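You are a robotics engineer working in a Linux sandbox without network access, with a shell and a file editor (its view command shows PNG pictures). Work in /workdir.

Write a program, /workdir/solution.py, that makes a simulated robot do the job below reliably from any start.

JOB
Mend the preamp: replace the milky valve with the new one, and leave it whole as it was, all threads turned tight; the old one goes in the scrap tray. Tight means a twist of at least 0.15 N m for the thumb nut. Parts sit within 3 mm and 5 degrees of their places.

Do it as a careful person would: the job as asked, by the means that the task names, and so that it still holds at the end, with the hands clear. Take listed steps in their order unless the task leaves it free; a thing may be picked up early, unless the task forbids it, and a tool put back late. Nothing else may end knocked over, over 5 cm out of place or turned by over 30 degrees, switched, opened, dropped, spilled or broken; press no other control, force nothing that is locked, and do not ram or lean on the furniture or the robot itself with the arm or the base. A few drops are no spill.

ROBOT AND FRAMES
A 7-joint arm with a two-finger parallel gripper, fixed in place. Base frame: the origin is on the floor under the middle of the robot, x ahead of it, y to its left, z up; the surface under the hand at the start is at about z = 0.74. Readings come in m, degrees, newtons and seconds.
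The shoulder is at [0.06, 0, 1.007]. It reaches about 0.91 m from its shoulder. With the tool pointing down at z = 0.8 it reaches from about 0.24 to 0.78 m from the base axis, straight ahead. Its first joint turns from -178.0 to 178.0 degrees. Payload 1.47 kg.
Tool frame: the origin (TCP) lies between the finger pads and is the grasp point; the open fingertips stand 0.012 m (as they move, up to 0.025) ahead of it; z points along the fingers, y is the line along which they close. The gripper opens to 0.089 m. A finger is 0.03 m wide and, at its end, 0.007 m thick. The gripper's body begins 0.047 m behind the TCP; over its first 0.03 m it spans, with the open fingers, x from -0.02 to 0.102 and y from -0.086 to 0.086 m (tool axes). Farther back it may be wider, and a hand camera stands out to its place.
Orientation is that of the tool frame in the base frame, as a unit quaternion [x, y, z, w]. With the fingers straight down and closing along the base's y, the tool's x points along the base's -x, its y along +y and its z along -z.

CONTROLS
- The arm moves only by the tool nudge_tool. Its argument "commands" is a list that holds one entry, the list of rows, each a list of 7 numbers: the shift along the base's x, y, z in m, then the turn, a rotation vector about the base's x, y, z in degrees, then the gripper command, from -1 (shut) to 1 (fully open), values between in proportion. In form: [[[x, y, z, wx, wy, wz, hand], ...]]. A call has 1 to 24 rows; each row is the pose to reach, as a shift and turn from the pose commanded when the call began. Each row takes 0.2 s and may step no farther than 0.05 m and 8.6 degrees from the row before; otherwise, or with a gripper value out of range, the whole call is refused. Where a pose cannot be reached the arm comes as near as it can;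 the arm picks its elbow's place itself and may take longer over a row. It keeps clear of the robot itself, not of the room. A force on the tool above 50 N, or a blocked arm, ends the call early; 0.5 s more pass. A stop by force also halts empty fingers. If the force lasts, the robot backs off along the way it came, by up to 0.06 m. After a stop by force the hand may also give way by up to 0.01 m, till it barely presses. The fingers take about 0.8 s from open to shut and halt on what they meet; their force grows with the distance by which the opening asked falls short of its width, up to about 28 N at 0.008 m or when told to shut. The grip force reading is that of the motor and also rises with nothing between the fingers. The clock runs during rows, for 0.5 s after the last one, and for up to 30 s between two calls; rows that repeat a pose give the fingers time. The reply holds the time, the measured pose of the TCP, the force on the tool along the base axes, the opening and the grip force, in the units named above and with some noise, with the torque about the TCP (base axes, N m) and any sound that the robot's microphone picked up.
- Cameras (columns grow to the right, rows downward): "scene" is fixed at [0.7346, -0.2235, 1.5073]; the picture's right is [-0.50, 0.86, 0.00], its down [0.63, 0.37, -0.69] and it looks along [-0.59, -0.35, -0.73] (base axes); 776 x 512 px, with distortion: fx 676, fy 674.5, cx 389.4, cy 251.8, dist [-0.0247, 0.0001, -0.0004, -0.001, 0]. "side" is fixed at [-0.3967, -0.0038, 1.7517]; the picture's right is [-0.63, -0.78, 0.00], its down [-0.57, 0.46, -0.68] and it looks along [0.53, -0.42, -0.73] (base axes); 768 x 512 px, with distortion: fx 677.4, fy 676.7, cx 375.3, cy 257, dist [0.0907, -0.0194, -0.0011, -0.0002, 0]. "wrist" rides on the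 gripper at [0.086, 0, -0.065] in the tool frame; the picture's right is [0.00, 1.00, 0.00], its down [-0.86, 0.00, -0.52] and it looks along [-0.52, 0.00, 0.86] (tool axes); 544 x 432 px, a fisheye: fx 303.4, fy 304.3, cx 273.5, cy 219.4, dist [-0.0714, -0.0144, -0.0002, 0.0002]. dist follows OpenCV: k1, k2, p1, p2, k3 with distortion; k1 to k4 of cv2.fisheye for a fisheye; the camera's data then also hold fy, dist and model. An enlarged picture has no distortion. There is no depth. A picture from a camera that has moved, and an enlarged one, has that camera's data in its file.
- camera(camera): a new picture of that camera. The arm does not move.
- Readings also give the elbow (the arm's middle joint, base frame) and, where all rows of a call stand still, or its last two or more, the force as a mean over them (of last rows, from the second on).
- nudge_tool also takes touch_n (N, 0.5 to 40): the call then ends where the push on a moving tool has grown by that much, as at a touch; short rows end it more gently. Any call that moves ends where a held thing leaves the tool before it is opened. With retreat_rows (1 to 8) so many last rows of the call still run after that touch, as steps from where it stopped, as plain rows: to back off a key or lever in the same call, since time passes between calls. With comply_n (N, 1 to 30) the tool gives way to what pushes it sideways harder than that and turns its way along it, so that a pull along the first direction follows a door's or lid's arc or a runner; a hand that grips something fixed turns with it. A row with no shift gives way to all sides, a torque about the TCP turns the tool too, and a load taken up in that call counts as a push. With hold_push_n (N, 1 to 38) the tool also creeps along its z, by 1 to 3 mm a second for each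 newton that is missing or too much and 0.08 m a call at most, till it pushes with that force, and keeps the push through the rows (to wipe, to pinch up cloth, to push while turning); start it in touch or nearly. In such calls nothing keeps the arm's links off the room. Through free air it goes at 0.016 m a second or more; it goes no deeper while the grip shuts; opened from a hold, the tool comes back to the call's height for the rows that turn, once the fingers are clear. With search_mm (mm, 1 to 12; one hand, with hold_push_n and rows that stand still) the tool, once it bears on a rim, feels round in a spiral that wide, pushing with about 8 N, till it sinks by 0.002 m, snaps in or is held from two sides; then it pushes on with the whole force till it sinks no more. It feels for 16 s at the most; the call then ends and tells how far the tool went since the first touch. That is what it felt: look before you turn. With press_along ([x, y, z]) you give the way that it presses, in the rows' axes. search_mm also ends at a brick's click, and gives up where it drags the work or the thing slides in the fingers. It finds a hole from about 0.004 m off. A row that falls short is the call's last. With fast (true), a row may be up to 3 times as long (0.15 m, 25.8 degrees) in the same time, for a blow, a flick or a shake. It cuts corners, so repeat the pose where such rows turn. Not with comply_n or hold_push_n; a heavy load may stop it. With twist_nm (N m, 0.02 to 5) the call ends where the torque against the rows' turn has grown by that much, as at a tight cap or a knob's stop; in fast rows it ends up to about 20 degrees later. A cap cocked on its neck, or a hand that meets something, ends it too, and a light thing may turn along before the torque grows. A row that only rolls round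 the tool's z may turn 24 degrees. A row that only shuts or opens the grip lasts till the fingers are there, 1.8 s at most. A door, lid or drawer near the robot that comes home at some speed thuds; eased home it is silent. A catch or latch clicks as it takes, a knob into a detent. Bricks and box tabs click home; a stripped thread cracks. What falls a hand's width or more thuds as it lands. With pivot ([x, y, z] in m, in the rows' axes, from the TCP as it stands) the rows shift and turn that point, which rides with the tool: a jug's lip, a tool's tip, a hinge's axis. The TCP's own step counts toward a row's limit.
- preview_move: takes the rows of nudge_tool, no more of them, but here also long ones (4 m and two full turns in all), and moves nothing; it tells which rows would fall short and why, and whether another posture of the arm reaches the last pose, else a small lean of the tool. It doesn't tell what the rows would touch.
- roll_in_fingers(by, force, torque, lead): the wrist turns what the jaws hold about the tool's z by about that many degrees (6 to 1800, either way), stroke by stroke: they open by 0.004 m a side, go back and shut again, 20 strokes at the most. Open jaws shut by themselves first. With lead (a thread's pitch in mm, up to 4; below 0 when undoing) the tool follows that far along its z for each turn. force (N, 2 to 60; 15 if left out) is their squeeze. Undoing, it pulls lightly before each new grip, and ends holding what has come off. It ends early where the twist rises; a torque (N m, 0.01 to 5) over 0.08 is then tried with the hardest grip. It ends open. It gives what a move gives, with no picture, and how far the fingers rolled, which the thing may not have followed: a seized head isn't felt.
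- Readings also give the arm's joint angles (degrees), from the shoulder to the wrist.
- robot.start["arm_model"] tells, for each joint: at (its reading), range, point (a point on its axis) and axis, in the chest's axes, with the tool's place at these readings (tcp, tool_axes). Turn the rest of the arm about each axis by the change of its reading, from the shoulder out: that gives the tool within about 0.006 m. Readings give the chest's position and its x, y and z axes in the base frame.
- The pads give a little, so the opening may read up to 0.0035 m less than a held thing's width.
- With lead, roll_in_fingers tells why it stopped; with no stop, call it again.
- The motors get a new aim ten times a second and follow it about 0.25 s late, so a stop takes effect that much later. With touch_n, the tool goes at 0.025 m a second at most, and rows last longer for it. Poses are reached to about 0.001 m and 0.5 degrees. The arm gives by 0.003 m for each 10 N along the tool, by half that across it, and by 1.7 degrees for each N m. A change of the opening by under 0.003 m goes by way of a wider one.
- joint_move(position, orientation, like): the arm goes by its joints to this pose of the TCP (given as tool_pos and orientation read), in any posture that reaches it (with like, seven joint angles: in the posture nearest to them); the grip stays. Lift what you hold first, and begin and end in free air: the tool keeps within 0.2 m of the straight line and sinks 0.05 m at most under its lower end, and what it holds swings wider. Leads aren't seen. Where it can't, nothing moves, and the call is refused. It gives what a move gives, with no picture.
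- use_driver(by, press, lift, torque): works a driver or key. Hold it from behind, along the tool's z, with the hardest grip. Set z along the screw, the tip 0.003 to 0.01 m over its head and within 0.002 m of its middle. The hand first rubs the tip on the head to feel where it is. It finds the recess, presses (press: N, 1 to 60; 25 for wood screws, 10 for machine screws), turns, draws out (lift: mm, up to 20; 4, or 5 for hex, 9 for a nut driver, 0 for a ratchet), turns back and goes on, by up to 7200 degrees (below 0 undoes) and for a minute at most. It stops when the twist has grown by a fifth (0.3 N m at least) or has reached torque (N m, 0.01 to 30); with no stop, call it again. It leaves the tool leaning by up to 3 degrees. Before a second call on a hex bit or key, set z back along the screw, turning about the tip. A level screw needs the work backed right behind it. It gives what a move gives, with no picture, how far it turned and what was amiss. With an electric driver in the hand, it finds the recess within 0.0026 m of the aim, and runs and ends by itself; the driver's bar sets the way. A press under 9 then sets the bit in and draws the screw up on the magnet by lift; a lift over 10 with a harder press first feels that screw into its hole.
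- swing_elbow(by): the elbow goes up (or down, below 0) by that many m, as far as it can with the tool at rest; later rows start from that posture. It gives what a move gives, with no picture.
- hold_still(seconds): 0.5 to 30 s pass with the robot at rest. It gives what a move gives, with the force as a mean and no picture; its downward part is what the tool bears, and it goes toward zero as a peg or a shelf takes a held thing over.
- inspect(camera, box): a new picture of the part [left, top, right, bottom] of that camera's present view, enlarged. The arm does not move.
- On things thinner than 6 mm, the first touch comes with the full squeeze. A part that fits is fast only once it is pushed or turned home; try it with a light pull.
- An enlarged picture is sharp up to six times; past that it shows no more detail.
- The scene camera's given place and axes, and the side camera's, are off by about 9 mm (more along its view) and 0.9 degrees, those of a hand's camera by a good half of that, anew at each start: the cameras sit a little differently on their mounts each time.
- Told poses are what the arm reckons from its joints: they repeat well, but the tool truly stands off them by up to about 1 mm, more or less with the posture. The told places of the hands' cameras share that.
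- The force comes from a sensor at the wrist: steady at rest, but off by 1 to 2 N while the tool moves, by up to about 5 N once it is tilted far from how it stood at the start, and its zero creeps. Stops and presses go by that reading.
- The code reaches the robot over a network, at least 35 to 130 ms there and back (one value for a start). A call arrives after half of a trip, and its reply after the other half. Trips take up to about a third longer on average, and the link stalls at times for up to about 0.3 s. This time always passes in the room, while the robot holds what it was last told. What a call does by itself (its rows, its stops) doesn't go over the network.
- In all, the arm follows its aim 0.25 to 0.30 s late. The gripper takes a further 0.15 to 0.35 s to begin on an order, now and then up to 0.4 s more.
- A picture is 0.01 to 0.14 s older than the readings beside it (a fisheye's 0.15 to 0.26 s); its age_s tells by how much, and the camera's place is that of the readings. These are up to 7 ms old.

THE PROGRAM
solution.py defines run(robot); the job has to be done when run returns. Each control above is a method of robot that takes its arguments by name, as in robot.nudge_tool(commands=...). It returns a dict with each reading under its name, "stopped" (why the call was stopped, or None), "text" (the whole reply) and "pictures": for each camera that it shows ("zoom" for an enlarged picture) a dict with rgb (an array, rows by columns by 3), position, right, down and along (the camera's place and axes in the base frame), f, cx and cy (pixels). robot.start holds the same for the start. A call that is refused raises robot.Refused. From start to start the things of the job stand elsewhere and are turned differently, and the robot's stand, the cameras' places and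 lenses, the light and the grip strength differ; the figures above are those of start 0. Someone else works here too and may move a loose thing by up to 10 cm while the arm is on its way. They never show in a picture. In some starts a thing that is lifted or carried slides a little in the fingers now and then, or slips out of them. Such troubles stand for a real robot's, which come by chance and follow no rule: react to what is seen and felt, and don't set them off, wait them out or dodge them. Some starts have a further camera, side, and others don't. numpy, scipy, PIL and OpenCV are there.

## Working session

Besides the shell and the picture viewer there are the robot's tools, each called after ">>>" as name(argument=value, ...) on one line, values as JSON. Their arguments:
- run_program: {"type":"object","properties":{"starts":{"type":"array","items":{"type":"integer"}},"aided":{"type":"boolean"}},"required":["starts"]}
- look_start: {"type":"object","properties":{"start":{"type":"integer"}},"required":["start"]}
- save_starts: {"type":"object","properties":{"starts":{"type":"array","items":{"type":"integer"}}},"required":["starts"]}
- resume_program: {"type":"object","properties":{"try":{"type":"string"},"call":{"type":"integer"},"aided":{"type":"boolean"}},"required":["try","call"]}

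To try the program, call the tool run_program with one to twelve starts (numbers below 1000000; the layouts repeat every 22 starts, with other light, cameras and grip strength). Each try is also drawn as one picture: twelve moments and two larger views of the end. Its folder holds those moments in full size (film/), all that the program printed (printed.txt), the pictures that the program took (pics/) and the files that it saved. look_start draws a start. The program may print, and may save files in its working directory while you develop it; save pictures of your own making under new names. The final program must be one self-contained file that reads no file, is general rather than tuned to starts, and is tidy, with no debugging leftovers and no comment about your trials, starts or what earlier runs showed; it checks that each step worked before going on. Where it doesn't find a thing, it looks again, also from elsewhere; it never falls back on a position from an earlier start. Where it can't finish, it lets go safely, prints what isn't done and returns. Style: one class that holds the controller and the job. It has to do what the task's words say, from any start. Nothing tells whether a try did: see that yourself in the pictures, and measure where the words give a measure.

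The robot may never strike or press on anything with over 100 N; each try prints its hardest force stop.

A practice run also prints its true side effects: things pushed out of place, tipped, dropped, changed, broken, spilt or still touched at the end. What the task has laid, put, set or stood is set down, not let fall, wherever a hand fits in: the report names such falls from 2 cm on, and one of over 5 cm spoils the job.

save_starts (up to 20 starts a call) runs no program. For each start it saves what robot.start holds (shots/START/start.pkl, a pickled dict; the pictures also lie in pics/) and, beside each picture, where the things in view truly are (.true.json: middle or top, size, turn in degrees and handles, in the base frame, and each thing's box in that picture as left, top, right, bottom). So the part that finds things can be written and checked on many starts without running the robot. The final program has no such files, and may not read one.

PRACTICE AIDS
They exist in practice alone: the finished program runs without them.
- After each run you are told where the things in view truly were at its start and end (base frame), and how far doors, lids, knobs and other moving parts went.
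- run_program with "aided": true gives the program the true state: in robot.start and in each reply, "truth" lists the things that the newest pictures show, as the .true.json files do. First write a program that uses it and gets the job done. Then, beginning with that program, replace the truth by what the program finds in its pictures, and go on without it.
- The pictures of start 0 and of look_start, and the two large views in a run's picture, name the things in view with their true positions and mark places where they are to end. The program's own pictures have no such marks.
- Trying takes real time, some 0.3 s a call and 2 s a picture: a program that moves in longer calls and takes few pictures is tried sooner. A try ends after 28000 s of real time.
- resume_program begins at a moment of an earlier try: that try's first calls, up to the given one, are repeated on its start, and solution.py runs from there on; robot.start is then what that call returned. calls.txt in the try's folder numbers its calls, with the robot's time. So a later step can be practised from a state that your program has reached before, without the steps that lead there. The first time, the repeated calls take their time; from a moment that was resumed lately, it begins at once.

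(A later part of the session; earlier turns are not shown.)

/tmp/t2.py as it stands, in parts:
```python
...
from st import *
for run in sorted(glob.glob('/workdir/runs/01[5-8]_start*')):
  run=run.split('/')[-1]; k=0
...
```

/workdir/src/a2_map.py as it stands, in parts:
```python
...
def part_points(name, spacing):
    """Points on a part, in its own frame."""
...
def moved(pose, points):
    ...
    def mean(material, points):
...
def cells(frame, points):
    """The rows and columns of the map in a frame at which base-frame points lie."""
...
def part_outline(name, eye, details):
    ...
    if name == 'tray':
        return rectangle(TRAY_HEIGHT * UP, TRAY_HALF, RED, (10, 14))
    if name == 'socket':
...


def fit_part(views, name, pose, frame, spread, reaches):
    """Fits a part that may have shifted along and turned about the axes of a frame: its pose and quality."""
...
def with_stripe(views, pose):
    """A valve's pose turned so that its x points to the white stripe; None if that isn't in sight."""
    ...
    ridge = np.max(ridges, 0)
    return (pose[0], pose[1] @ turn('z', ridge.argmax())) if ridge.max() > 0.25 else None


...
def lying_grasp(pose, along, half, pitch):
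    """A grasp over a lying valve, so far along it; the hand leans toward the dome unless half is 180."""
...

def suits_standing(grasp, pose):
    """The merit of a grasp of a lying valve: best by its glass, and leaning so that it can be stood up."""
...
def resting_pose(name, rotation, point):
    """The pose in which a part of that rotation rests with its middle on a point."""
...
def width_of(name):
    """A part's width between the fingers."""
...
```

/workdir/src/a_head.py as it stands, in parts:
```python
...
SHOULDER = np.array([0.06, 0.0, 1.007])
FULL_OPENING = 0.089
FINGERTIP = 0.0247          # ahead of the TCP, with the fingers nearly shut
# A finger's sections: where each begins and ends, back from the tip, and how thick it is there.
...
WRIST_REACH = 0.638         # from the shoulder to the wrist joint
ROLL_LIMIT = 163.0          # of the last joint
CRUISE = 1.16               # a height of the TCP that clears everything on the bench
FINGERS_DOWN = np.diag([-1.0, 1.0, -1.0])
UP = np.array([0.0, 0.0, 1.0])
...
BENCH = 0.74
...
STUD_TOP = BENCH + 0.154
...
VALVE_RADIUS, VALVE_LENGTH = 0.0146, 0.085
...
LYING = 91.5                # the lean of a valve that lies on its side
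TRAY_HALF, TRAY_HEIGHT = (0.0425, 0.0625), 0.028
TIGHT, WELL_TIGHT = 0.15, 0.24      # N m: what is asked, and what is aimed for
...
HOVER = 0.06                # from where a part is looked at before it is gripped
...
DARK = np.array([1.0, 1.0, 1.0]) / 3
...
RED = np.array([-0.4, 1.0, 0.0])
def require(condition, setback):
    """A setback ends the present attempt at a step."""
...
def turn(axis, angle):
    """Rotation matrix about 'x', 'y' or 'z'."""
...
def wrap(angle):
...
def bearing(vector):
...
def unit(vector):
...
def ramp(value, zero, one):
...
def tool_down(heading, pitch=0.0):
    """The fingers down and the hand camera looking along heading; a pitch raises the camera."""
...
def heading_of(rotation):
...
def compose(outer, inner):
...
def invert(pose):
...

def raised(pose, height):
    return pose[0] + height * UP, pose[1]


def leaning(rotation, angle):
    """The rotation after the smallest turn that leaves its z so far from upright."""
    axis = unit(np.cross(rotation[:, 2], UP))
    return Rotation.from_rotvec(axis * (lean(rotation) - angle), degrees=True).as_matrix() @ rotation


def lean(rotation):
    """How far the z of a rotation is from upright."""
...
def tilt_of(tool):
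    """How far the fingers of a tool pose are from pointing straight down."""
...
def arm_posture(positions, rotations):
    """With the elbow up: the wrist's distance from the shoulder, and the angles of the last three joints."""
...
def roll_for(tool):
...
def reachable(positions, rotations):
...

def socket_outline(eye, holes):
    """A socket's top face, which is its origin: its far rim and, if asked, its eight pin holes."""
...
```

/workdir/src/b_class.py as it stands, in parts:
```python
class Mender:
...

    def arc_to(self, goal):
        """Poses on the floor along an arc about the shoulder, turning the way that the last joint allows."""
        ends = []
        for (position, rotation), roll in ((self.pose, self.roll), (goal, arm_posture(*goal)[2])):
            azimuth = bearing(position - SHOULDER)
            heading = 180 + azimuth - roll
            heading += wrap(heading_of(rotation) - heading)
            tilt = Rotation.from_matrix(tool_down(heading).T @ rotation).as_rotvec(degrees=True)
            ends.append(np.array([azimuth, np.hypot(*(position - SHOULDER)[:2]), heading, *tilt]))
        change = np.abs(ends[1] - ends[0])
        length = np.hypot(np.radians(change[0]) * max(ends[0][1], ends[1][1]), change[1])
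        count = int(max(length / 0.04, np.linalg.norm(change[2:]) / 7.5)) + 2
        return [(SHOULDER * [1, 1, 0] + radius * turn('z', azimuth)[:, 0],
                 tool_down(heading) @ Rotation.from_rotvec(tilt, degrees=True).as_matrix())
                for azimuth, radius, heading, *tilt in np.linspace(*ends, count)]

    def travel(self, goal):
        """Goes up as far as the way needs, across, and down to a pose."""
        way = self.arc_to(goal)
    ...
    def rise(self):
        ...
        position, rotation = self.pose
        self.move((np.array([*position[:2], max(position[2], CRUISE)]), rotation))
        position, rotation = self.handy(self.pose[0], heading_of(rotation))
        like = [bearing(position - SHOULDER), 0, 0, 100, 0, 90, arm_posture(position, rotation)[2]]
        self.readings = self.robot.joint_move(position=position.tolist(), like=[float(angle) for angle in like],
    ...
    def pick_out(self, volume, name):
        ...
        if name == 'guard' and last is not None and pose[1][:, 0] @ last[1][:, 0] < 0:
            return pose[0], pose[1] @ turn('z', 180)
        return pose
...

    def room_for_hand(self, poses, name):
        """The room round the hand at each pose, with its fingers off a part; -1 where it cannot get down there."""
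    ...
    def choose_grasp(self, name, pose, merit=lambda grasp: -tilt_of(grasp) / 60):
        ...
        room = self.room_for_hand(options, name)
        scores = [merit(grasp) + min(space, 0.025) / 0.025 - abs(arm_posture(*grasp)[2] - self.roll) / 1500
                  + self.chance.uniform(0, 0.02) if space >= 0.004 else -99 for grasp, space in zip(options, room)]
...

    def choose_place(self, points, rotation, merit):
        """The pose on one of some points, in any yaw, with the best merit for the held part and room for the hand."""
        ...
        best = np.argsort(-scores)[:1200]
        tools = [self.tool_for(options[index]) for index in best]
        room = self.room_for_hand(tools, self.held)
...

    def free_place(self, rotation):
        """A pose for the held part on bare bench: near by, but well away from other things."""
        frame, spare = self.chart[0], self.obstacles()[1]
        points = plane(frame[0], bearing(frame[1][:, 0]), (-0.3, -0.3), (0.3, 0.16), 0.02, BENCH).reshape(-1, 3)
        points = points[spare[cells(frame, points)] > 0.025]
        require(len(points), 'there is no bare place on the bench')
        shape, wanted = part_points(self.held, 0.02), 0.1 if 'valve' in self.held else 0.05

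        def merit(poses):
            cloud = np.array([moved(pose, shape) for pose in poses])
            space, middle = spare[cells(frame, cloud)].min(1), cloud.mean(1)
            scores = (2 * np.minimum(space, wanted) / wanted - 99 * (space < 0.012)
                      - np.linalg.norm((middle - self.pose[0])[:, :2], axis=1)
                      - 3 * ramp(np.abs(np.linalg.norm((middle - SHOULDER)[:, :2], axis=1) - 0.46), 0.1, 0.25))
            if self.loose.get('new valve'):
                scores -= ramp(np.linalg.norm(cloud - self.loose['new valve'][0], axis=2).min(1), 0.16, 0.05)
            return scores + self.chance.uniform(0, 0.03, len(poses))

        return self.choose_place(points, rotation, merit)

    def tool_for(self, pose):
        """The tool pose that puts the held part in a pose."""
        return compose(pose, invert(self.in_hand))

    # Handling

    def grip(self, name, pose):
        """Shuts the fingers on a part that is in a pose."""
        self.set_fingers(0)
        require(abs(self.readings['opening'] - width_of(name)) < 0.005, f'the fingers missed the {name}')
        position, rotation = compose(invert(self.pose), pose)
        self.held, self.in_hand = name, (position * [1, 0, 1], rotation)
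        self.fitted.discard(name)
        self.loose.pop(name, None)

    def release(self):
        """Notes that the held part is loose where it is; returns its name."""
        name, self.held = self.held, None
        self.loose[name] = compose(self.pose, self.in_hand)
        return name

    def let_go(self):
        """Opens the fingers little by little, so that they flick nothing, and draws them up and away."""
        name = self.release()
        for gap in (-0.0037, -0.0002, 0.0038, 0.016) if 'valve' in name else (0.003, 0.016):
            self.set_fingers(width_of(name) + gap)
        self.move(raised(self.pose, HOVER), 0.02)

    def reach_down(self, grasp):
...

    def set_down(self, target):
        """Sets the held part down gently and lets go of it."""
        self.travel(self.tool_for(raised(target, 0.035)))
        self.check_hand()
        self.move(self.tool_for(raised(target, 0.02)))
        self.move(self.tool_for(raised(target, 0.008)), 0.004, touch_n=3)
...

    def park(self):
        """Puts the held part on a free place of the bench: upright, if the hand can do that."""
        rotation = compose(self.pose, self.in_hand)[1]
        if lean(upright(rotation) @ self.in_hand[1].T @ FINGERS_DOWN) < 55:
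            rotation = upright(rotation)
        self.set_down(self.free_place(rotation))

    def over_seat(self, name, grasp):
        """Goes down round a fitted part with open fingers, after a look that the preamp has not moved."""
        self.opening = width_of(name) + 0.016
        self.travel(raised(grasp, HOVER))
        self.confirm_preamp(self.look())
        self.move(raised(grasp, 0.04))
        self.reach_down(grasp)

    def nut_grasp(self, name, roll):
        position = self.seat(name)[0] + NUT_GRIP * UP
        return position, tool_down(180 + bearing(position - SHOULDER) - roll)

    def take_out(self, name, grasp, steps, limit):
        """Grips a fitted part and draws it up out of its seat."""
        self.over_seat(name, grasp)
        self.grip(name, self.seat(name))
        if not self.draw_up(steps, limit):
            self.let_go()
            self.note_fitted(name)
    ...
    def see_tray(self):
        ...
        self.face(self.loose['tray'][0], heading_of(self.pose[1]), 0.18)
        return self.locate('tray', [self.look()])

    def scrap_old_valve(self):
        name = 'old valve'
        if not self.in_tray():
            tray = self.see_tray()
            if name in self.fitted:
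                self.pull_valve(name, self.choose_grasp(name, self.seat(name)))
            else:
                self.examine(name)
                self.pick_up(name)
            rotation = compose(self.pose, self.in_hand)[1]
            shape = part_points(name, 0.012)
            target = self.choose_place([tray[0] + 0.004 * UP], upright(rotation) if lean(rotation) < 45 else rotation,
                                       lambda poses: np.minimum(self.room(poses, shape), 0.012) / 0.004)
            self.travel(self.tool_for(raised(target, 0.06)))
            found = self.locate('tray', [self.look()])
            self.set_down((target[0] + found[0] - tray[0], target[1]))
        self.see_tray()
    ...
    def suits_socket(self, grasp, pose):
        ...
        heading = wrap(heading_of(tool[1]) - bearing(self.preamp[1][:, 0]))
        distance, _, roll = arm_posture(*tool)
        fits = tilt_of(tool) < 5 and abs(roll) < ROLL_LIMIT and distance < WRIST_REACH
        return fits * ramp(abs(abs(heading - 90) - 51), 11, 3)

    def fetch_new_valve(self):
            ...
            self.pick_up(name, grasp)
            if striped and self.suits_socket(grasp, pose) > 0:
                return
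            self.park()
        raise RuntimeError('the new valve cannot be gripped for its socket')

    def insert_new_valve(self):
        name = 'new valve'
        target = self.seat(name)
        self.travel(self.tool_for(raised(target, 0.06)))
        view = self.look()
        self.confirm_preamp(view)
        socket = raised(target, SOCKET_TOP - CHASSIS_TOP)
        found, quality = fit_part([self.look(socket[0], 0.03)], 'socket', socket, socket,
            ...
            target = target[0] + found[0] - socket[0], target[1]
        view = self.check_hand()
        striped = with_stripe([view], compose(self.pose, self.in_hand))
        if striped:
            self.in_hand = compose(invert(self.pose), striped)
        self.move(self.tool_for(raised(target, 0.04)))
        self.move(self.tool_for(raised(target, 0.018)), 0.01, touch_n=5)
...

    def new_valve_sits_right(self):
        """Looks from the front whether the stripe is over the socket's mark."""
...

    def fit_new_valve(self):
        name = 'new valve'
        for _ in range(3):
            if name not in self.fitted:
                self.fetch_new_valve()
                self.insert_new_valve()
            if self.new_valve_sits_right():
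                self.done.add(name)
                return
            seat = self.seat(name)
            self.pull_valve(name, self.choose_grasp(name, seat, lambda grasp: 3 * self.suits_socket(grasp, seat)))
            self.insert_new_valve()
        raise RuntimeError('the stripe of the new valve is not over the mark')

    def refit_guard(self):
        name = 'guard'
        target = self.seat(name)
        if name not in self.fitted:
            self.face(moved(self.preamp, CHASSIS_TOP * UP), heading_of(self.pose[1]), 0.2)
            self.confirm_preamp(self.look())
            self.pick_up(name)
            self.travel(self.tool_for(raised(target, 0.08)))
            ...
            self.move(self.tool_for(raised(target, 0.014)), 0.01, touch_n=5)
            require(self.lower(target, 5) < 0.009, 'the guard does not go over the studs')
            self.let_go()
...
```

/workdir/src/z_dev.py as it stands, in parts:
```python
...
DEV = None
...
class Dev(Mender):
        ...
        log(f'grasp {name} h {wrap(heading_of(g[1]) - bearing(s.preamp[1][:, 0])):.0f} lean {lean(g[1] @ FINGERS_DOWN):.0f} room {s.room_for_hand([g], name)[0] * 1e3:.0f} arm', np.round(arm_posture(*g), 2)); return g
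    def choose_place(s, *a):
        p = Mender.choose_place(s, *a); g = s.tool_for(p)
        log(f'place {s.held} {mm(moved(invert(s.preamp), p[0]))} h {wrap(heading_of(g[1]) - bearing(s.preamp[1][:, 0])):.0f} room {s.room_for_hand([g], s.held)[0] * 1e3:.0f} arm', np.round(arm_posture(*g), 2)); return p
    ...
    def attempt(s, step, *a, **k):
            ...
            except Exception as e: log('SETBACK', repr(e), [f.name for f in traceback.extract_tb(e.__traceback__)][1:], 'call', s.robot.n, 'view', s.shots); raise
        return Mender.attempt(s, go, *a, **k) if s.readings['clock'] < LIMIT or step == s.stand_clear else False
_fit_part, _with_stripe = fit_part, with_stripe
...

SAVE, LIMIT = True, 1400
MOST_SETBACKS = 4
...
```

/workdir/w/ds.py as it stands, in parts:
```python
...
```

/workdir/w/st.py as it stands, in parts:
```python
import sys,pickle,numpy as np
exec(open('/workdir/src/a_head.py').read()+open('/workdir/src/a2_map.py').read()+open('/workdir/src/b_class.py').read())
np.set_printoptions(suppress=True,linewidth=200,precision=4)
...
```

```bash
cd /workdir/w; sed -i "s/01\[5-8\]_start/018_start/" /tmp/t2.py; python /tmp/t2.py
```

```text
018_start1 46 hand q0.84 ang 0.8 err -0.5
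018_start1 47 front 5.3 true 4.0
018_start1 51 hand q0.86 ang 4.5 err 0.5
018_start1 52 front -4.7 true -5.0
018_start1 56 hand q0.92 ang -4.5 err 0.6
018_start1 57 front -2.0 true -3.0
018_start10 41 hand q0.72 ang 0.3 err 0.4
018_start10 42 front 4.1 true 3.0
018_start2 35 hand q0.91 ang 7.4 err 0.4
018_start2 36 front 8.0 true 8.0
018_start2 40 hand q0.81 ang 9.2 err 1.1
018_start2 41 front 8.6 true 8.0
018_start2 45 hand q0.89 ang 8.8 err 0.7
018_start2 46 front 8.7 true 8.0
018_start21 34 hand q0.88 ang 1.9 err 1.5
018_start21 35 front 3.8 true 3.0
018_start4 34 hand q0.70 ang -0.3 err 0.4
018_start4 35 front 4.0 true 4.1
018_start9 34 hand q0.83 ang -0.3 err -0.3
018_start9 35 front -1.8 true -0.9
018_start9 39 hand q0.80 ang -0.9 err 0.1
018_start9 40 front -1.2 true 0.1
```

```bash
cd /workdir/w; cat > /tmp/e2.py <<'E'
import sys; sys.path.insert(0,'/workdir/w')
from ed import F
a=F('a_head.py')
a.rep("TRAY_HALF, TRAY_HEIGHT = (0.0425, 0.0625), 0.028","TRAY_HALF, TRAY_HEIGHT, TRAY_FLOOR = (0.0425, 0.0625), 0.028, 0.004")
a.rep("FINGERTIP = 0.0247          # ahead of the TCP, with the fingers nearly shut","FINGERTIP, PAD = 0.0247, 0.0127     # ahead of the TCP, with the fingers nearly shut")
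a.fn('socket_outline','''
def tray_outline(eye):
    """The tray against the bench: its rim on the far sides, its foot on the near ones."""
    outline = rectangle(np.zeros(3), TRAY_HALF, RED, (10, 14))
    outline[((eye - outline[:, :3]) * outline[:, 6:9]).sum(1) < 0, 2] = TRAY_HEIGHT
    return outline


def socket_outline(eye, holes):
    """A socket's top face, which is its origin: its far rim and, if asked, its eight pin holes."""
    away = bearing(-eye)
    pins = [arc(turn('z', angle) @ [0.00873, 0, 0], 0.0014, DARK, 6) for angle in np.arange(22.5, 360, 45)]
    return np.vstack([arc(np.zeros(3), 0.018, -DARK, 24, (away - 80, away + 80))] + holes * pins)
''')
a.save()
m=F('a2_map.py')
m.rep("return rectangle(TRAY_HEIGHT * UP, TRAY_HALF, RED, (10, 14))","return tray_outline(eye)")
m.fn('suits_standing','''
def can_stand(in_hand):
    """Whether a valve that is held in this pose can be stood up with the hand clear of the bench."""
    return lean(FINGERS_DOWN @ in_hand[1]) < 55 and moved(invert(in_hand), hand_points(0.05))[:, 2].min() > 0.01


def suits_standing(grasp, pose):
    """The merit of a grasp of a lying valve: best by its glass, and leaning so that it can be stood up."""
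    in_hand = compose(invert(grasp), pose)
    merit = 1 - abs(lean(FINGERS_DOWN @ in_hand[1]) - 40) / 60 if can_stand(in_hand) else -tilt_of(grasp) / 60
    return merit - abs(moved(invert(in_hand), PAD * UP)[2] - 0.05) / 0.04


def on_tray_floor(tray, rotation):
    """A valve of that rotation in the tray's frame, placed so that it lies in the middle once it has swung flat."""
    depth = (part_points('old valve', 0.004) @ rotation.T)[:, 2].min()
    return compose(tray, ((TRAY_FLOOR - depth) * UP - unit(rotation[:, 2] * [1, 1, 0]) * VALVE_LENGTH / 2, rotation))
''')
m.save()

b=F('b_class.py')
b.fn('arc_to','''
    def arc_to(self, goal):
        """Poses on the floor along an arc about the shoulder, turning the way that the last joint allows."""
        ends = []
        for (position, rotation), roll in ((self.pose, self.roll), (goal, roll_for(goal))):
            azimuth = bearing(position - SHOULDER)
            local = turn('z', -azimuth) @ rotation @ FINGERS_DOWN
            level = leaning(local, 0)
            heading = 180 - roll + wrap(bearing(level[:, 0]) - 180 + roll)
            tilt = Rotation.from_matrix(local @ level.T).as_rotvec(degrees=True)
            ends.append(np.array([azimuth, np.hypot(*(position - SHOULDER)[:2]), heading, *tilt]))
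        change, most = ends[1] - ends[0], np.abs(ends).max(0)
        length = np.hypot(np.radians(change[0]) * most[1], change[1])
        turning = abs(change[0] + change[2]) + np.linalg.norm(change[3:]) + abs(change[0]) * np.linalg.norm(most[3:]) / 57
        return [(SHOULDER * [1, 1, 0] + radius * turn('z', azimuth)[:, 0],
                 turn('z', azimuth) @ Rotation.from_rotvec(tilt, degrees=True).as_matrix() @ tool_down(heading))
                for azimuth, radius, heading, *tilt in np.linspace(*ends, int(max(length / 0.04, turning / 7.5)) + 2)]
''')
b.rep("""        self.move((np.array([*position[:2], max(position[2], CRUISE)]), rotation))
""","""        self.attempt(self.move, (np.array([*position[:2], max(position[2], CRUISE)]), rotation))
        require(self.pose[0][2] > STUD_TOP + 0.06, 'the arm does not get clear of the bench')
""")
b.rep("position, rotation = self.handy(self.pose[0], heading_of(rotation))","position, rotation = self.handy(np.array([*self.pose[0][:2], CRUISE]), heading_of(rotation))")
b.rep("arm_posture(position, rotation)[2]]","roll_for((position, rotation))]")
b.fn('room_for_hand','''
    def room_for_hand(self, poses, name, without=None):
        """The room round the hand at each pose, with its fingers off a part; -1 where it cannot get down there."""
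        points = hand_points(width_of(name) + 0.02)
        positions, rotations = map(np.array, zip(*poses))
        feasible = (reachable(positions, rotations) & reachable(positions + HOVER * UP, rotations)
                    & (positions[:, 2] + (rotations[:, 2] @ points.T).min(1) > BENCH + 0.001))
        return np.where(feasible, self.room(poses, points, without or name), -1)
''')
b.rep("abs(arm_posture(*grasp)[2] - self.roll)","abs(roll_for(grasp) - self.roll)")
b.fn('choose_place','')
b.fn('free_place','''
    def free_place(self, rotation):
        """A pose for the held part, in any yaw, on bare bench: near by, but well away from other things."""
        name, frame, spare = self.held, self.chart[0], self.obstacles()[1]
        points = plane(frame[0], bearing(frame[1][:, 0]), (-0.3, -0.3), (0.3, 0.16), 0.02, BENCH).reshape(-1, 3)
        points = points[spare[cells(frame, points)] > 0.025]
        require(len(points), 'there is no bare place on the bench')
        lowest = moved(self.tool_for(resting_pose(name, rotation, 0 * UP)), hand_points(width_of(name) + 0.02))[:, 2].min()
        options = [resting_pose(name, turn('z', yaw) @ rotation, point + max(0, 0.002 - lowest) * UP)
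                   for yaw in range(0, 360, 15) for point in points]
        shape, wanted = part_points(name, 0.02), 0.1 if 'valve' in name else 0.05
        cloud = np.array([moved(pose, shape) for pose in options])
        space, middle = spare[cells(frame, cloud)].min(1), cloud.mean(1)
        tools = [self.tool_for(pose) for pose in options]
        stacked = tuple(map(np.array, zip(*tools)))
        rolls = roll_for(stacked)
        scores = (2 * np.minimum(space, wanted) / wanted - 99 * ((space < 0.012) | ~reachable(*stacked))
                  - np.linalg.norm((middle - self.pose[0])[:, :2], axis=1) + self.chance.uniform(0, 0.03, len(options))
                  - 3 * ramp(np.abs(np.linalg.norm((middle - SHOULDER)[:, :2], axis=1) - 0.46), 0.1, 0.25)
                  - np.abs(rolls - self.roll) / 1000 - ramp(np.abs(rolls), 130, 200))
        if self.loose.get('new valve'):
            scores -= ramp(np.linalg.norm(cloud - self.loose['new valve'][0], axis=2).min(1), 0.16, 0.05)
        best = np.argsort(-scores)[:1200]
        room = self.room_for_hand([tools[index] for index in best], name)
        if name == 'new valve' and lean(rotation) > 45:
            again = [lying_grasp(options[index], 0.052, 0, 50) for index in best]
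            room = np.minimum(room, self.room_for_hand(again, name))
        scores = scores[best] + np.minimum(room, 0.04) / 0.04 - 99 * (room < 0.004)
        require(scores.max() > -50, f'there is no room to put the {name} down')
        return options[best[scores.argmax()]]
''')
b.fn('tool_for','''
    def tool_for(self, pose):
        """The tool pose that puts the held part in a pose."""
        return compose(pose, invert(self.in_hand))

    def swing(self, poses):
        """The tool poses, all turned alike, in which the held valve pivots through some poses over the tray's floor."""
        position, rotation = self.tool_for(poses[0])
        pivot = moved(invert(self.in_hand), PAD * UP)
        least = BENCH + TRAY_FLOOR + 0.003 - (hand_points(2 * VALVE_RADIUS) @ rotation[2]).min()
        way = [position + moved(pose, pivot) - moved(poses[0], pivot) for pose in poses]
        return [(np.array([x, y, max(z, least)]), rotation) for x, y, z in way]

    def choose_way_into(self, tray):
        """The poses of the held valve from leaning on the tray's floor to lying along it, with room for the hand."""
        standing = leaning(FINGERS_DOWN @ self.in_hand[1], 0)
        options = [[on_tray_floor(tray, turn('z', yaw) @ turn('y', side * angle) @ standing)
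                    for angle in np.linspace(first, LYING, 12)]
                   for yaw in (90, 270) for side in (-1, 1) for first in (25, 35, 60, LYING)]
        scores = []
        for poses in options:
            tools = self.swing(poses)
            room = self.room_for_hand(tools[::11], self.held, 'tray').min()
            scores.append(min(room, 0.02) / 0.02 - 99 * (room < 0.004) - abs(roll_for(tools[0]) - self.roll) / 1500
                          - max(tilt_of(tools[0]), 40) / 20 + lean(poses[0][1]) / 100)
        require(max(scores) > -50, 'there is no room for the hand at the tray')
        return options[int(np.argmax(scores))]
''')
b.fn('let_go','''
    def let_go(self, gap=0.016):
        """Opens the fingers little by little, so that they flick nothing, and draws them up and away."""
        name = self.release()
        for step in (-0.0037, -0.0002, 0.0038, gap) if 'valve' in name else (0.003, gap):
            if width_of(name) + step > self.opening + 0.003:
                self.set_fingers(width_of(name) + step)
        self.move(raised(self.pose, HOVER), 0.02)
''')
b.fn('set_down','''
    def bring_down(self, target):
        """Carries the held part to a resting pose and lets it bear there, gently."""
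        self.travel(self.tool_for(raised(target, 0.035)))
        self.check_hand()
        self.move(self.tool_for(raised(target, 0.02)))
        self.move(self.tool_for(raised(target, 0.008)), 0.004, touch_n=3)
        require(self.lower(target, 3) < 0.009, f'the {self.held} met something on its way down')
''')
b.fn('park','''
    def park(self):
        """Sets the held part down on a free place of the bench: upright, if the hand can do that."""
        name = self.held
        angle = LYING if 'valve' in name and not can_stand(self.in_hand) else 0
        target = self.free_place(leaning(FINGERS_DOWN @ self.in_hand[1], angle))
        self.bring_down(target)
        self.let_go()
        height = resting_pose(name, target[1], BENCH * UP)[0][2]
        self.loose[name] = np.array([*self.loose[name][0][:2], height]), target[1]

    def lay_in_tray(self):
        """Rests the held valve aslant on the tray's floor, and lets it swing flat between loosened fingers."""
        name, tray = self.held, self.loose['tray']
        poses = self.choose_way_into(tray)
        self.travel(self.tool_for(raised(poses[0], 0.06)))
        change = compose(self.locate('tray', [self.look()]), invert(tray))
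        poses = [compose(change, pose) for pose in poses]
        self.bring_down(poses[0])
        if lean(poses[0][1]) < 80:
            self.set_fingers(width_of(name) - 0.0037)
            self.follow(self.swing(poses)[1:], touch_n=15)
        self.let_go(0.01)
        self.loose[name] = poses[-1]
''')
b.fn('scrap_old_valve','''
    def scrap_old_valve(self):
        name = 'old valve'
        if not self.in_tray():
            self.see_tray()
            if name in self.fitted:
                self.pull_valve(name, self.choose_grasp(name, self.seat(name)))
            else:
                self.examine(name)
                self.pick_up(name)
            self.lay_in_tray()
        self.see_tray()
        self.locate(name, [self.look()], 0.02)
        require(self.in_tray(), 'the old valve is not in the tray')
        self.done.add(name)
''')
b.rep("        return self.locate('tray', [self.look()])","        self.locate('tray', [self.look()])")
b.rep("""        distance, _, roll = arm_posture(*tool)
        fits = tilt_of(tool) < 5 and abs(roll) < ROLL_LIMIT and distance < WRIST_REACH
        return fits * ramp(abs(abs(heading - 90) - 51), 11, 3)
""","""        return (tilt_of(tool) < 5 and reachable(*tool)) * ramp(abs(abs(heading - 90) - 51), 11, 3)
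""")
b.rep("""            if striped and self.suits_socket(grasp, pose) > 0:
                return
""","""            if striped and self.suits_socket(grasp, pose) > 0:
                view = self.check_hand()
                angle = stripe_angle(view, compose(self.pose, self.in_hand))
                if angle is not None and abs(angle) < 12:
                    self.in_hand = turned(self.in_hand, angle)
                    return
""")
b.rep("""        view = self.check_hand()
        striped = with_stripe([view], compose(self.pose, self.in_hand))
        if striped:
            self.in_hand = compose(invert(self.pose), striped)
        self.move(self.tool_for(raised(target, 0.04)))""","""        self.check_hand()
        self.move(self.tool_for(raised(target, 0.04)))""")
b.rep("""        view = self.look()
        self.confirm_preamp(view)
        socket""","""        self.confirm_preamp(self.look())
        socket""")
b.fn('new_valve_sits_right','')
b.fn('fit_new_valve','''
    def fit_new_valve(self):
        """Plugs the new valve in, and again if its stripe, seen from the front, is not over the socket's mark."""
        name = 'new valve'
        if name not in self.fitted:
            self.fetch_new_valve()
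            self.insert_new_valve()
        for _ in range(3):
            seat = self.seat(name)
            base = moved(seat, 0.022 * UP)
            self.face(base, bearing(seat[1][:, 0]) + 180)
            error = stripe_error(self.look(base, 0.035), seat)
            if error is not None and abs(error) < 2.8:
                self.done.add(name)
                return
            self.pull_valve(name, self.choose_grasp(name, seat, lambda grasp: 3 * self.suits_socket(grasp, seat)))
            require(error is not None, 'the stripe of the new valve is not in sight')
            self.in_hand = turned(self.in_hand, error)
            self.insert_new_valve()
        raise RuntimeError('the stripe of the new valve is not over the mark')
''')
b.rep("require(self.lower(target, 5) < 0.009, 'the guard","require(self.seat_held(target, 5, 0.008) < 0.008, 'the guard")
b.save()
a=F('a_head.py')
a.fn('raised','''
def raised(pose, height):
    return pose[0] + height * UP, pose[1]


def turned(pose, angle):
    """A pose turned about its own z."""
    return pose[0], pose[1] @ turn('z', angle)
''')
a.save()
m=F('a2_map.py')
m.rep("return (pose[0], pose[1] @ turn('z', ridge.argmax())) if","return turned(pose, ridge.argmax()) if")
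m.save()
b=F('b_class.py')
b.rep("return pose[0], pose[1] @ turn('z', 180)","return turned(pose, 180)")
b.save()
z=F('z_dev.py')
z.rep("""    def choose_place(s, *a):
        p = Mender.choose_place(s, *a)""","""    def choose_way_into(s, *a):
        p = Mender.choose_way_into(s, *a); g = s.swing(p)
        log(f'way lean {lean(p[0][1]):.0f} dome {wrap(bearing(p[0][1][:, 2]) - bearing(s.preamp[1][:, 0])):.0f} h {wrap(heading_of(g[0][1]) - bearing(s.preamp[1][:, 0])):.0f} tilt {tilt_of(g[0]):.0f} room', s.room_for_hand(g[::11], s.held, 'tray'), np.round(arm_posture(*g[0]), 2)); return p
    def let_go(s, *a):
        log('let go at', s.pose[0], 'F', s.readings['ft_force'], 'grip', s.readings['grip_force'], s.readings['opening']); Mender.let_go(s, *a)
    def free_place(s, *a):
        p = Mender.free_place(s, *a)""")
z.rep("SAVE, LIMIT","""_stripe_angle, _stripe_error = stripe_angle, stripe_error
def stripe_angle(view, pose):
    a = _stripe_angle(view, pose); log(f"stripe_angle v{view['n']}", a is not None and f'{a:.1f} ' + DEV.err('new valve', turned(pose, a))); return a
def stripe_error(view, pose):
    a = _stripe_error(view, pose); log(f"stripe_error v{view['n']}", a, DEV.err('new valve', pose)); return a
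SAVE, LIMIT""")
z.rep("""        return Mender.attempt(s, go,""","""        if step == s.move: return Mender.attempt(s, step, *a, **k)
        return Mender.attempt(s, go,""")
z.save()
E
python /tmp/e2.py; cd ..; ./mk.sh z_dev; grep -n "upright(" src/*.py; grep -n "==" runs/018_start17/log.txt | head; grep -n "==" runs/018_start18/log.txt | head -8
cat > /tmp/t3.py <<'E'
import sys,glob,re; sys.path.insert(0,'/workdir/w')
from st import *
for f in sorted(glob.glob('/workdir/runs/018_start*/f*_tray.pkl'))[:30]:
    run=f.split('/')[-2]; name,vs,pose,a,p,q=pickle.load(open(f,'rb')); V=[view(run,n) for n in vs]
    p2,q2=fit_part(V,name,pose,*a); t=tr(V[-1],'scrap tray')
    print(run,vs,'q %.2f -> %.2f'%(q,q2), t and ((p[0]-t[0]['centre'])[:2]*1e3).round(1), t and ((p2[0]-t[0]['centre'])[:2]*1e3).round(1), t and round(wrap(2*(bearing(p2[1][:,0])-t[0]['yaw']))/2,1))
E
python /tmp/t3.py
```

```text
1694 solution.py
1:   0.0  == recover call 0
8:  45.2  == take_off_nut left nut call 32
32: 149.0  == take_off_nut right nut call 84
57: 257.8  == take_off_guard call 138
66: 287.5  == find_milky_valve call 158
68: 300.4  == scrap_old_valve call 164
87: 341.6  == recover call 197
96: 371.9  == scrap_old_valve call 219
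101: 386.7  == recover call 228
110: 420.6  == scrap_old_valve call 251
1:   0.0  == recover call 0
8:  46.2  == take_off_nut left nut call 32
32: 146.6  == take_off_nut right nut call 84
56: 248.5  == take_off_guard call 136
66: 278.7  == find_milky_valve call 157
68: 292.3  == scrap_old_valve call 163
87: 332.6  == recover call 197
96: 365.2  == scrap_old_valve call 220
018_start1 [22] q 0.55 -> 0.60 [-1.4  1.3] [2.6 2.3] -0.5
018_start1 [24] q 0.97 -> 0.97 [0.9 2.8] [0.9 2.8] -0.4
018_start1 [26] q 0.73 -> 0.51 [ 1.3 -3.9] [2.  4.3] -0.5
018_start10 [22] q 0.69 -> 0.50 [-2.6  0.5] [3.2 1.1] 0.1
018_start10 [24] q 0.71 -> 0.70 [1.  1.8] [-0.6  0.4] 0.0
018_start10 [26] q 0.65 -> 0.68 [5.8 5. ] [-1.  -2.4] 0.3
018_start11 [22] q 0.52 -> 0.50 [-2.6  0.2] [3.1 0.5] 0.6
018_start11 [24] q 0.67 -> 0.71 [-2.  -1.5] [0.3 1.3] 0.3
018_start11 [26] q 0.56 -> 0.64 [-5.1 -6.8] [2.5 2.5] 0.4
018_start17 [22] q 0.73 -> 0.50 [-2.8  0.5] [2.3 0.9] -0.1
018_start17 [24] q 0.83 -> 0.68 [-1.2  0. ] [0.1 1.9] -0.2
018_start17 [26] q 0.62 -> 0.52 [ 1.8 -1.3] [2.2 2.5] 0.2
018_start17 [37] q 0.63 -> 0.69 [-0.7 -0.8] [1.9 2.9] 0.1
018_start17 [49] q 0.62 -> 0.69 [-0.2 -0.8] [2.2 2.5] 0.1
018_start17 [61] q 0.27 -> 0.33 [-2.9 -4.5] [-0.3 -0.1] 2.4
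018_start18 [22] q 0.48 -> 0.50 [-2.8  1.3] [2.6 0.8] -0.0
018_start18 [24] q 0.64 -> 0.64 [-2.6 -1.1] [-0.4  1.8] -0.1
018_start18 [26] q 0.60 -> 0.68 [-5.5 -7. ] [1.8 2.8] 0.2
018_start18 [37] q 0.57 -> 0.67 [-1.3 -1.1] [1.4 2.5] -0.1
018_start18 [53] q 0.66 -> 0.62 [1.  1.9] [-1.3 -1.1] 0.0
018_start18 [65] q 0.61 -> 0.67 [-0.9  0.1] [1.5 3.3] 0.1
018_start2 [22] q 0.67 -> 0.48 [-3.8 -0.3] [2.4 0.3] -0.1
018_start2 [24] q 0.74 -> 0.74 [-1.2 -1.1] [-0.   0.9] -0.1
018_start2 [26] q 0.71 -> 0.70 [-5.6 -7.1] [1.4 2.8] -0.1
018_start21 [22] q 0.54 -> 0.48 [-2.8 -0.6] [1.7 0.3] -0.0
018_start21 [24] q 0.78 -> 0.86 [-1.9 -3. ] [0.3 0.5] -0.1
018_start21 [26] q 0.70 -> 0.54 [-3.6 -8.7] [0.8 2. ] 0.3
018_start4 [22] q 0.69 -> 0.48 [-0.3 -1. ] [2.  2.4] 0.5
018_start4 [24] q 0.88 -> 0.88 [0.1 0.5] [ 0.  -1.1] 0.1
018_start4 [26] q 0.67 -> 0.67 [0.6 3.6] [-0.3 -3.9] 0.1
```

```bash
cd /workdir/w; cat > /tmp/t4.py <<'E'
import sys,glob,re; sys.path.insert(0,'/workdir/w')
from st import *
ims=[];names=[]
for run,n in [('018_start1',22),('018_start18',22),('018_start18',26),('018_start21',26),('018_start2',24),('018_start4',22)]:
    v=view(run,n); t=tr(v,'scrap tray')[0]; pose=(np.array([*t['centre'][:2],BENCH]),turn('z',t['yaw']))
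    im=cv2.resize(v['rgb'],None,fx=3,fy=3,interpolation=cv2.INTER_CUBIC); 
    for z,c in ((0,(0,255,0)),(TRAY_HEIGHT,(0,255,255))):
        P=(project(v,moved(pose,rectangle(z*UP,TRAY_HALF,RED,(10,14))[:,:3]))+.5)*3
        for p in P: cv2.circle(im,tuple(p.astype(int)),2,c,-1)
    c=P.mean(0).astype(int); x,y=np.clip(c[0]-330,0,im.shape[1]-660),np.clip(c[1]-280,0,im.shape[0]-560)
    ims.append(im[y:y+560,x:x+660]); names.append(f'{run} {n}')
print(t)
mont('/tmp/a.png',ims,names,3,520)
E
python /tmp/t4.py
```

```text
{'name': 'scrap tray', 'centre': [0.675, 0.328, 0.754], 'size': [0.085, 0.125, 0.028], 'yaw': -97.0, 'tilt': 0, 'foot_top_z': [0.74, 0.768]}
(1560, 882)
```

View /tmp/a.png

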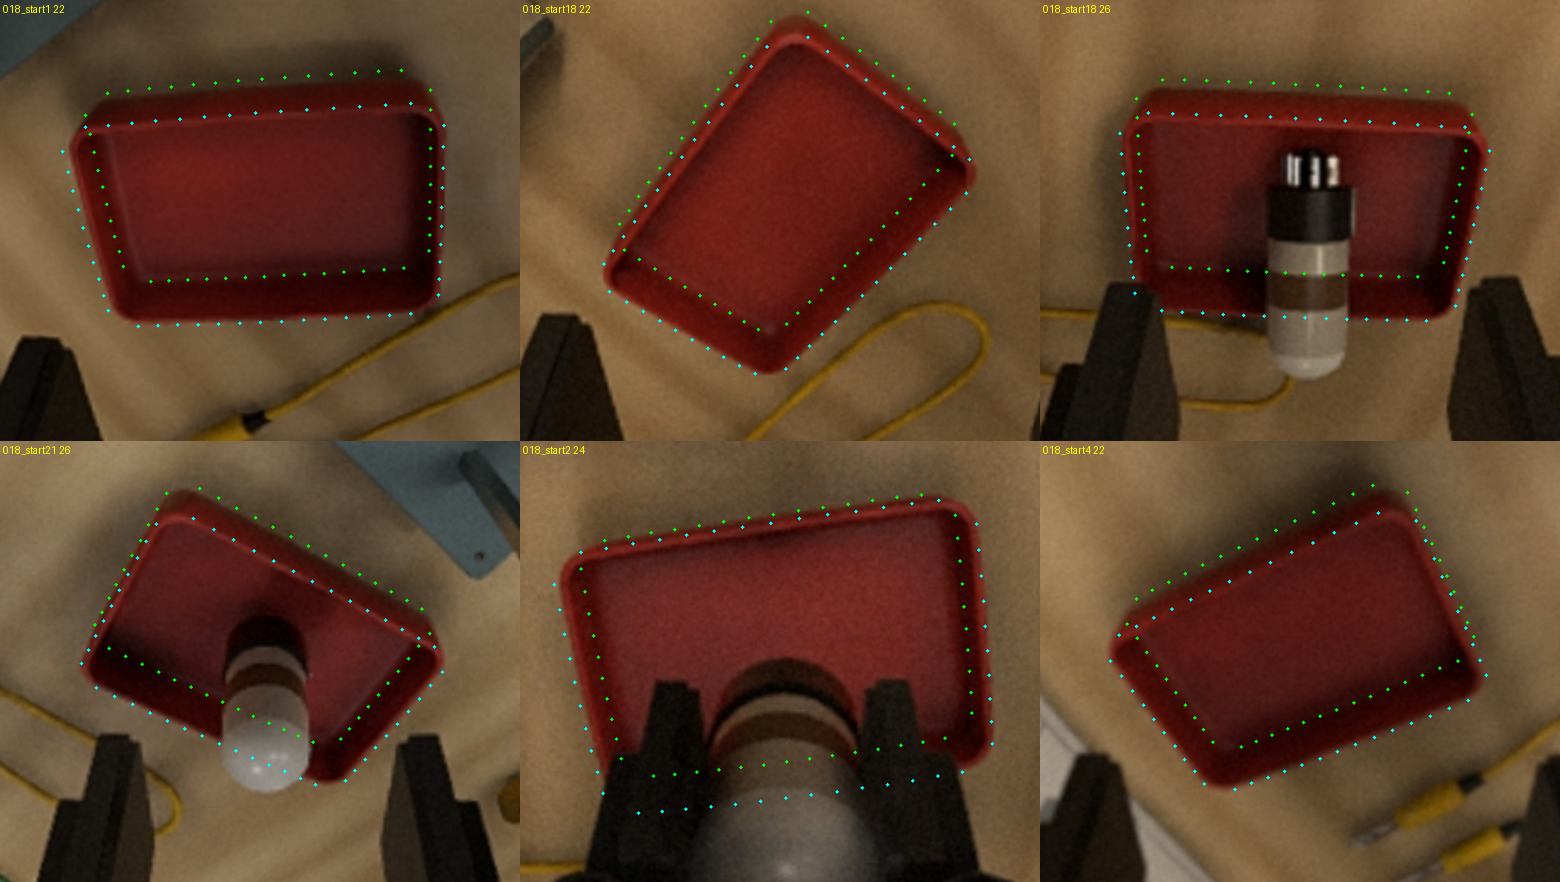

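```bash
cd /workdir/w; cat > /tmp/t3.py <<'E'
import sys,glob,re; sys.path.insert(0,'/workdir/w')
import st
from st import *
D=[]
for f in sorted(glob.glob('/workdir/runs/018_start*/f*_tray.pkl'))[:36]:
    run=f.split('/')[-2]; name,vs,pose,a,p,q=pickle.load(open(f,'rb')); V=[view(run,n) for n in vs]; t=tr(V[-1],'scrap tray')
    if t: D.append((V,pose,a,t[0]))
for rim,foot in [(0,.003),(.0007,.003),(.0007,.004),(.0012,.004),(.0012,.005),(.0007,.005),(.0017,.005)]:
  def to(eye):
    top,low=(rectangle(z*UP,np.subtract(TRAY_HALF,i),RED,(10,14)) for z,i in ((TRAY_HEIGHT,rim),(0,foot)))
    return np.where(((eye-low[:,:3])*low[:,6:9]).sum(1,keepdims=True)>0.02,low,top)
  st.tray_outline=to; R=[]
  for V,pose,a,t in D:
    p2,q2=fit_part(V,'tray',pose,*a); R.append((q2,np.linalg.norm((p2[0]-t['centre'])[:2])*1e3))
  R=np.array(R); print(rim,foot,'q mean %.2f min %.2f err mean %.2f max %.2f'%(R[:,0].mean(),np.sort(R[:,0])[1],R[:,1].mean(),R[:,1].max()))
E
python /tmp/t3.py
```

```text
0 0.003 q mean 0.89 min 0.69 err mean 1.33 max 3.11
0.0007 0.003 q mean 0.92 min 0.75 err mean 1.38 max 3.26
0.0007 0.004 q mean 0.87 min 0.56 err mean 2.06 max 4.29
0.0012 0.004 q mean 0.78 min 0.50 err mean 2.17 max 4.38
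0.0012 0.005 q mean 0.69 min 0.48 err mean 2.93 max 5.58
0.0007 0.005 q mean 0.74 min 0.50 err mean 2.80 max 5.64
0.0017 0.005 q mean 0.59 min 0.29 err mean 2.98 max 5.63
```

```bash
cd /workdir/w; sed -i 's/for rim,foot in .*/for rim,foot in [(0.0003,.001),(.0003,.002),(.0007,.0015),(.0007,.002),(.0007,.0025),(.001,.002)]:/' /tmp/t3.py; python /tmp/t3.py
```

```text
0.0003 0.001 q mean 0.77 min 0.58 err mean 1.62 max 3.31
0.0003 0.002 q mean 0.87 min 0.67 err mean 1.17 max 2.50
0.0007 0.0015 q mean 0.85 min 0.68 err mean 1.33 max 2.77
0.0007 0.002 q mean 0.90 min 0.71 err mean 1.17 max 2.76
0.0007 0.0025 q mean 0.92 min 0.75 err mean 1.20 max 2.82
0.001 0.002 q mean 0.88 min 0.69 err mean 1.20 max 3.07
```

```bash
cd /workdir/w; cat > /tmp/e3.py <<'E'
import sys; sys.path.insert(0,'/workdir/w')
from ed import F
a=F('a_head.py')
a.fn('tray_outline','''
def tray_outline(eye):
    """The tray against the bench: its foot on the near sides, its wider rim on the others."""
    foot = rectangle(np.zeros(3), np.subtract(TRAY_HALF, 0.0025), RED, (10, 14))
    rim = rectangle(TRAY_HEIGHT * UP, np.subtract(TRAY_HALF, 0.0007), RED, (10, 14))
    return np.where(((eye - foot[:, :3]) * foot[:, 6:9]).sum(1, keepdims=True) > 0.02, foot, rim)
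''')
a.save()
E
python /tmp/e3.py; cat > /tmp/t5.py <<'E'
import sys,glob,re,time; sys.path.insert(0,'/workdir/w')
from st import *
for d in sorted(glob.glob('/workdir/runs/018_start*')):
    run=d.split('/')[-1]; n=int(re.search(r'== scrap_old_valve call (\d+)',open(d+'/log.txt').read()).group(1))
    m=state(run,n); t=time.time()
    g=m.choose_grasp('old valve',m.seat('old valve')); m.held='old valve'; m.in_hand=compose(invert(g),m.seat('old valve')); m.fitted.discard('old valve'); m.readings['joint angles'][6]=roll_for(g)
    p=m.choose_way_into(m.loose['tray']); T=m.swing(p)
    print(run,'pull tilt %.0f'%tilt_of(g),f'way lean {lean(p[0][1]):.0f} dome {wrap(bearing(p[0][1][:, 2]) - bearing(m.preamp[1][:, 0])):.0f} h {wrap(heading_of(T[0][1]) - bearing(m.preamp[1][:, 0])):.0f} tilt {tilt_of(T[0]):.0f} room', m.room_for_hand(T[::11], m.held, 'tray'), np.round(arm_posture(*T[0]), 2),T[0][0][2].round(4),T[-1][0][2].round(4),'%.1fs'%(time.time()-t))
E
python /tmp/t5.py
```

```text
018_start1 pull tilt 20 way lean 60 dome -120 h 60 tilt 40 room [0.0183 0.015 ] [  0.55  55.83  47.32 -69.08] 0.787 0.7778 0.9s
018_start10 pull tilt 20 way lean 35 dome -90 h 90 tilt 15 room [0.0442 0.0268] [   0.58   11.85   43.67 -139.07] 0.8062 0.7747 0.7s
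018_start11 pull tilt 10 way lean 25 dome 90 h -90 tilt 15 room [0.0442 0.0268] [ 0.57  5.63 71.69 18.67] 0.8107 0.7747 0.7sTraceback (most recent call last):
  File "/tmp/t5.py", line 7, in <module>
    p=m.choose_way_into(m.loose['tray']); T=m.swing(p)
  File "<string>", line 1167, in choose_way_into
  File "<string>", line 69, in require
RuntimeError: there is no room for the hand at the tray
```

```bash
cd /workdir/w; cat > /tmp/t6.py <<'E'
import sys,glob,re,time; sys.path.insert(0,'/workdir/w')
from st import *
for run in ['018_start17','018_start11']:
    d='/workdir/runs/'+run; n=int(re.search(r'== scrap_old_valve call (\d+)',open(d+'/log.txt').read()).group(1))
    m=state(run,n); t=time.time(); self=m; tray=m.loose['tray']
    g=m.choose_grasp('old valve',m.seat('old valve')); m.held='old valve'; m.in_hand=compose(invert(g),m.seat('old valve')); m.fitted.discard('old valve'); m.readings['joint angles'][6]=roll_for(g)
    standing = leaning(FINGERS_DOWN @ self.in_hand[1], 0); print(tilt_of(g))
    for yaw in (90, 270):
      for side in (-1, 1):
        for first in (25, 35, 60):
            p=[on_tray_floor(tray, turn('z', yaw) @ turn('y', side * angle) @ standing) for angle in np.linspace(first, LYING, 12)]; T=m.swing(p)
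            print(f'lean {lean(p[0][1]):.0f} dome {wrap(bearing(p[0][1][:, 2]) - bearing(m.preamp[1][:, 0])):.0f} h {wrap(heading_of(T[0][1]) - bearing(m.preamp[1][:, 0])):.0f} tilt {tilt_of(T[0]):.0f} room', m.room(T[::11], hand_points(.05), 'tray'), np.round(arm_posture(*T[0]), 2), np.round(arm_posture(*T[-1]), 2))
E
python /tmp/t6.py
```

```text
10.000000000000012
lean 25 dome -80 h 100 tilt 15 room [0. 0.] [  0.49  11.3   30.17 148.52] [  0.47  14.91  23.21 143.89]
lean 35 dome -80 h 100 tilt 25 room [0. 0.] [  0.46  33.91  16.14 127.47] [  0.44  46.39  12.32 114.68]
lean 60 dome -80 h 100 tilt 50 room [0.008  0.0089] [  0.44 125.27  22.56  36.49] [  0.43 125.45  23.01  35.9 ]
lean 25 dome 100 h 100 tilt 35 room [0. 0.] [  0.67  10.98 114.6  160.83] [  0.7   10.33 111.78 162.18]
lean 35 dome 100 h 100 tilt 45 room [0. 0.] [  0.72  13.62 122.29 160.91] [  0.74  12.93 120.02 162.06]
lean 60 dome 100 h 100 tilt 70 room [0. 0.] [  0.82  20.88 139.97 158.8 ] [  0.83  20.3  138.94 159.52]
lean 25 dome 100 h -80 tilt 15 room [0. 0.] [  0.59   5.34  74.76 -18.26] [  0.62   5.06  76.94 -17.63]
lean 35 dome 100 h -80 tilt 25 room [0. 0.] [  0.64   7.82  97.48 -18.  ] [  0.66   7.7  103.06 -18.14]
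lean 60 dome 100 h -80 tilt 50 room [0. 0.] [  0.76  14.62 125.55 -18.76] [  0.76  14.51 125.58 -18.63]
lean 25 dome -80 h -80 tilt 35 room [0. 0.] [   0.45   84.06   11.58 -100.86] [   0.43  109.14   12.49 -126.92]
lean 35 dome -80 h -80 tilt 45 room [0.     0.0057] [   0.45  115.87   16.16 -131.79] [   0.44  121.47   18.78 -139.48]
lean 60 dome -80 h -80 tilt 70 room [0. 0.] [   0.41  141.63   51.42 -165.38] [   0.41  141.87   53.79 -167.2 ]
10.000000000000012
lean 25 dome -90 h 90 tilt 15 room [0.0454 0.0488] [   0.48   12.32   28.51 -146.67] [   0.45   16.48   21.66 -141.49]
lean 35 dome -90 h 90 tilt 25 room [0.0454 0.0449] [   0.44   37.33   15.25 -123.39] [   0.43   51.92   11.7  -108.37]
lean 60 dome -90 h 90 tilt 50 room [0.0362 0.032 ] [  0.42 125.42  24.01 -34.94] [  0.42 125.52  24.46 -34.41]
lean 25 dome 90 h 90 tilt 35 room [0.0335 0.    ] [   0.65   11.34  114.58 -160.18] [   0.68   10.65  111.7  -161.6 ]
lean 35 dome 90 h 90 tilt 45 room [0. 0.] [   0.7    14.04  122.2  -160.31] [   0.73   13.32  119.88 -161.52]
lean 60 dome 90 h 90 tilt 70 room [0. 0.] [   0.8    21.39  139.7  -158.29] [   0.81   20.79  138.66 -159.05]
lean 25 dome 90 h -90 tilt 15 room [0.0442 0.0268] [ 0.57  5.63 71.69 18.67] [ 0.6   5.35 72.84 17.92]
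lean 35 dome 90 h -90 tilt 25 room [0.0339 0.0243] [ 0.62  8.06 90.92 17.8 ] [ 0.64  7.83 95.3  17.79]
lean 60 dome 90 h -90 tilt 50 room [0. 0.] [  0.74  15.04 125.43  19.32] [  0.74  14.93 125.46  19.17]
lean 25 dome -90 h -90 tilt 35 room [0.046  0.0512] [  0.43  88.49  11.89 105.95] [  0.42 109.44  12.93 127.86]
lean 35 dome -90 h -90 tilt 45 room [0.0475 0.0358] [  0.44 115.84  17.19 132.9 ] [  0.43 121.83  20.08 141.23]
lean 60 dome -90 h -90 tilt 70 room [0. 0.] [  0.39 140.34  53.16 166.06] [  0.39 140.5   55.53 167.94]
```

```bash
cd /workdir/w; cat >> /tmp/t6.py <<'E'
    p=[on_tray_floor(tray, turn('z', 90) @ turn('y', 25) @ standing)]; 
    draw(m,'tray',m.swing(p),f'/tmp/{run}.png',box=(-.4,-.2,.1,.3),pts=hand_points(.05))
mont('/tmp/a.png',[cv2.imread(f'/tmp/{r}.png')[...,::-1] for r in ['018_start17','018_start11']],['17','11'],2)
E
python /tmp/t6.py | tail -1; head -8 ../runs/018_start17/log.txt
```

```text
(1502, 750)
   0.0  == recover call 0
  32.2  fit_preamp v9 q0.18 stray 0.7
  32.2  fit_preamp v9 q0.77 stray 5.0
  45.2  fit_preamp v13 q0.67 stray 0.3
  45.2  chart tray at (-172.0,36.0,754.0) lean 0.0 err (4.8,3.1,-0.0) tilt 0 yaw -1
  45.2  chart new valve at (172.0,-120.0,782.5) lean 0.0 err (-2.8,1.3,0.5) tilt 0 yaw -163
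  45.2  preamp at (0.0,0.0,859.5) lean 0.0 err (0.7,-0.0,0.5) tilt 0 yaw -0 mount (-6.0,-1.9,13.2)
  45.2  == take_off_nut left nut call 32
```

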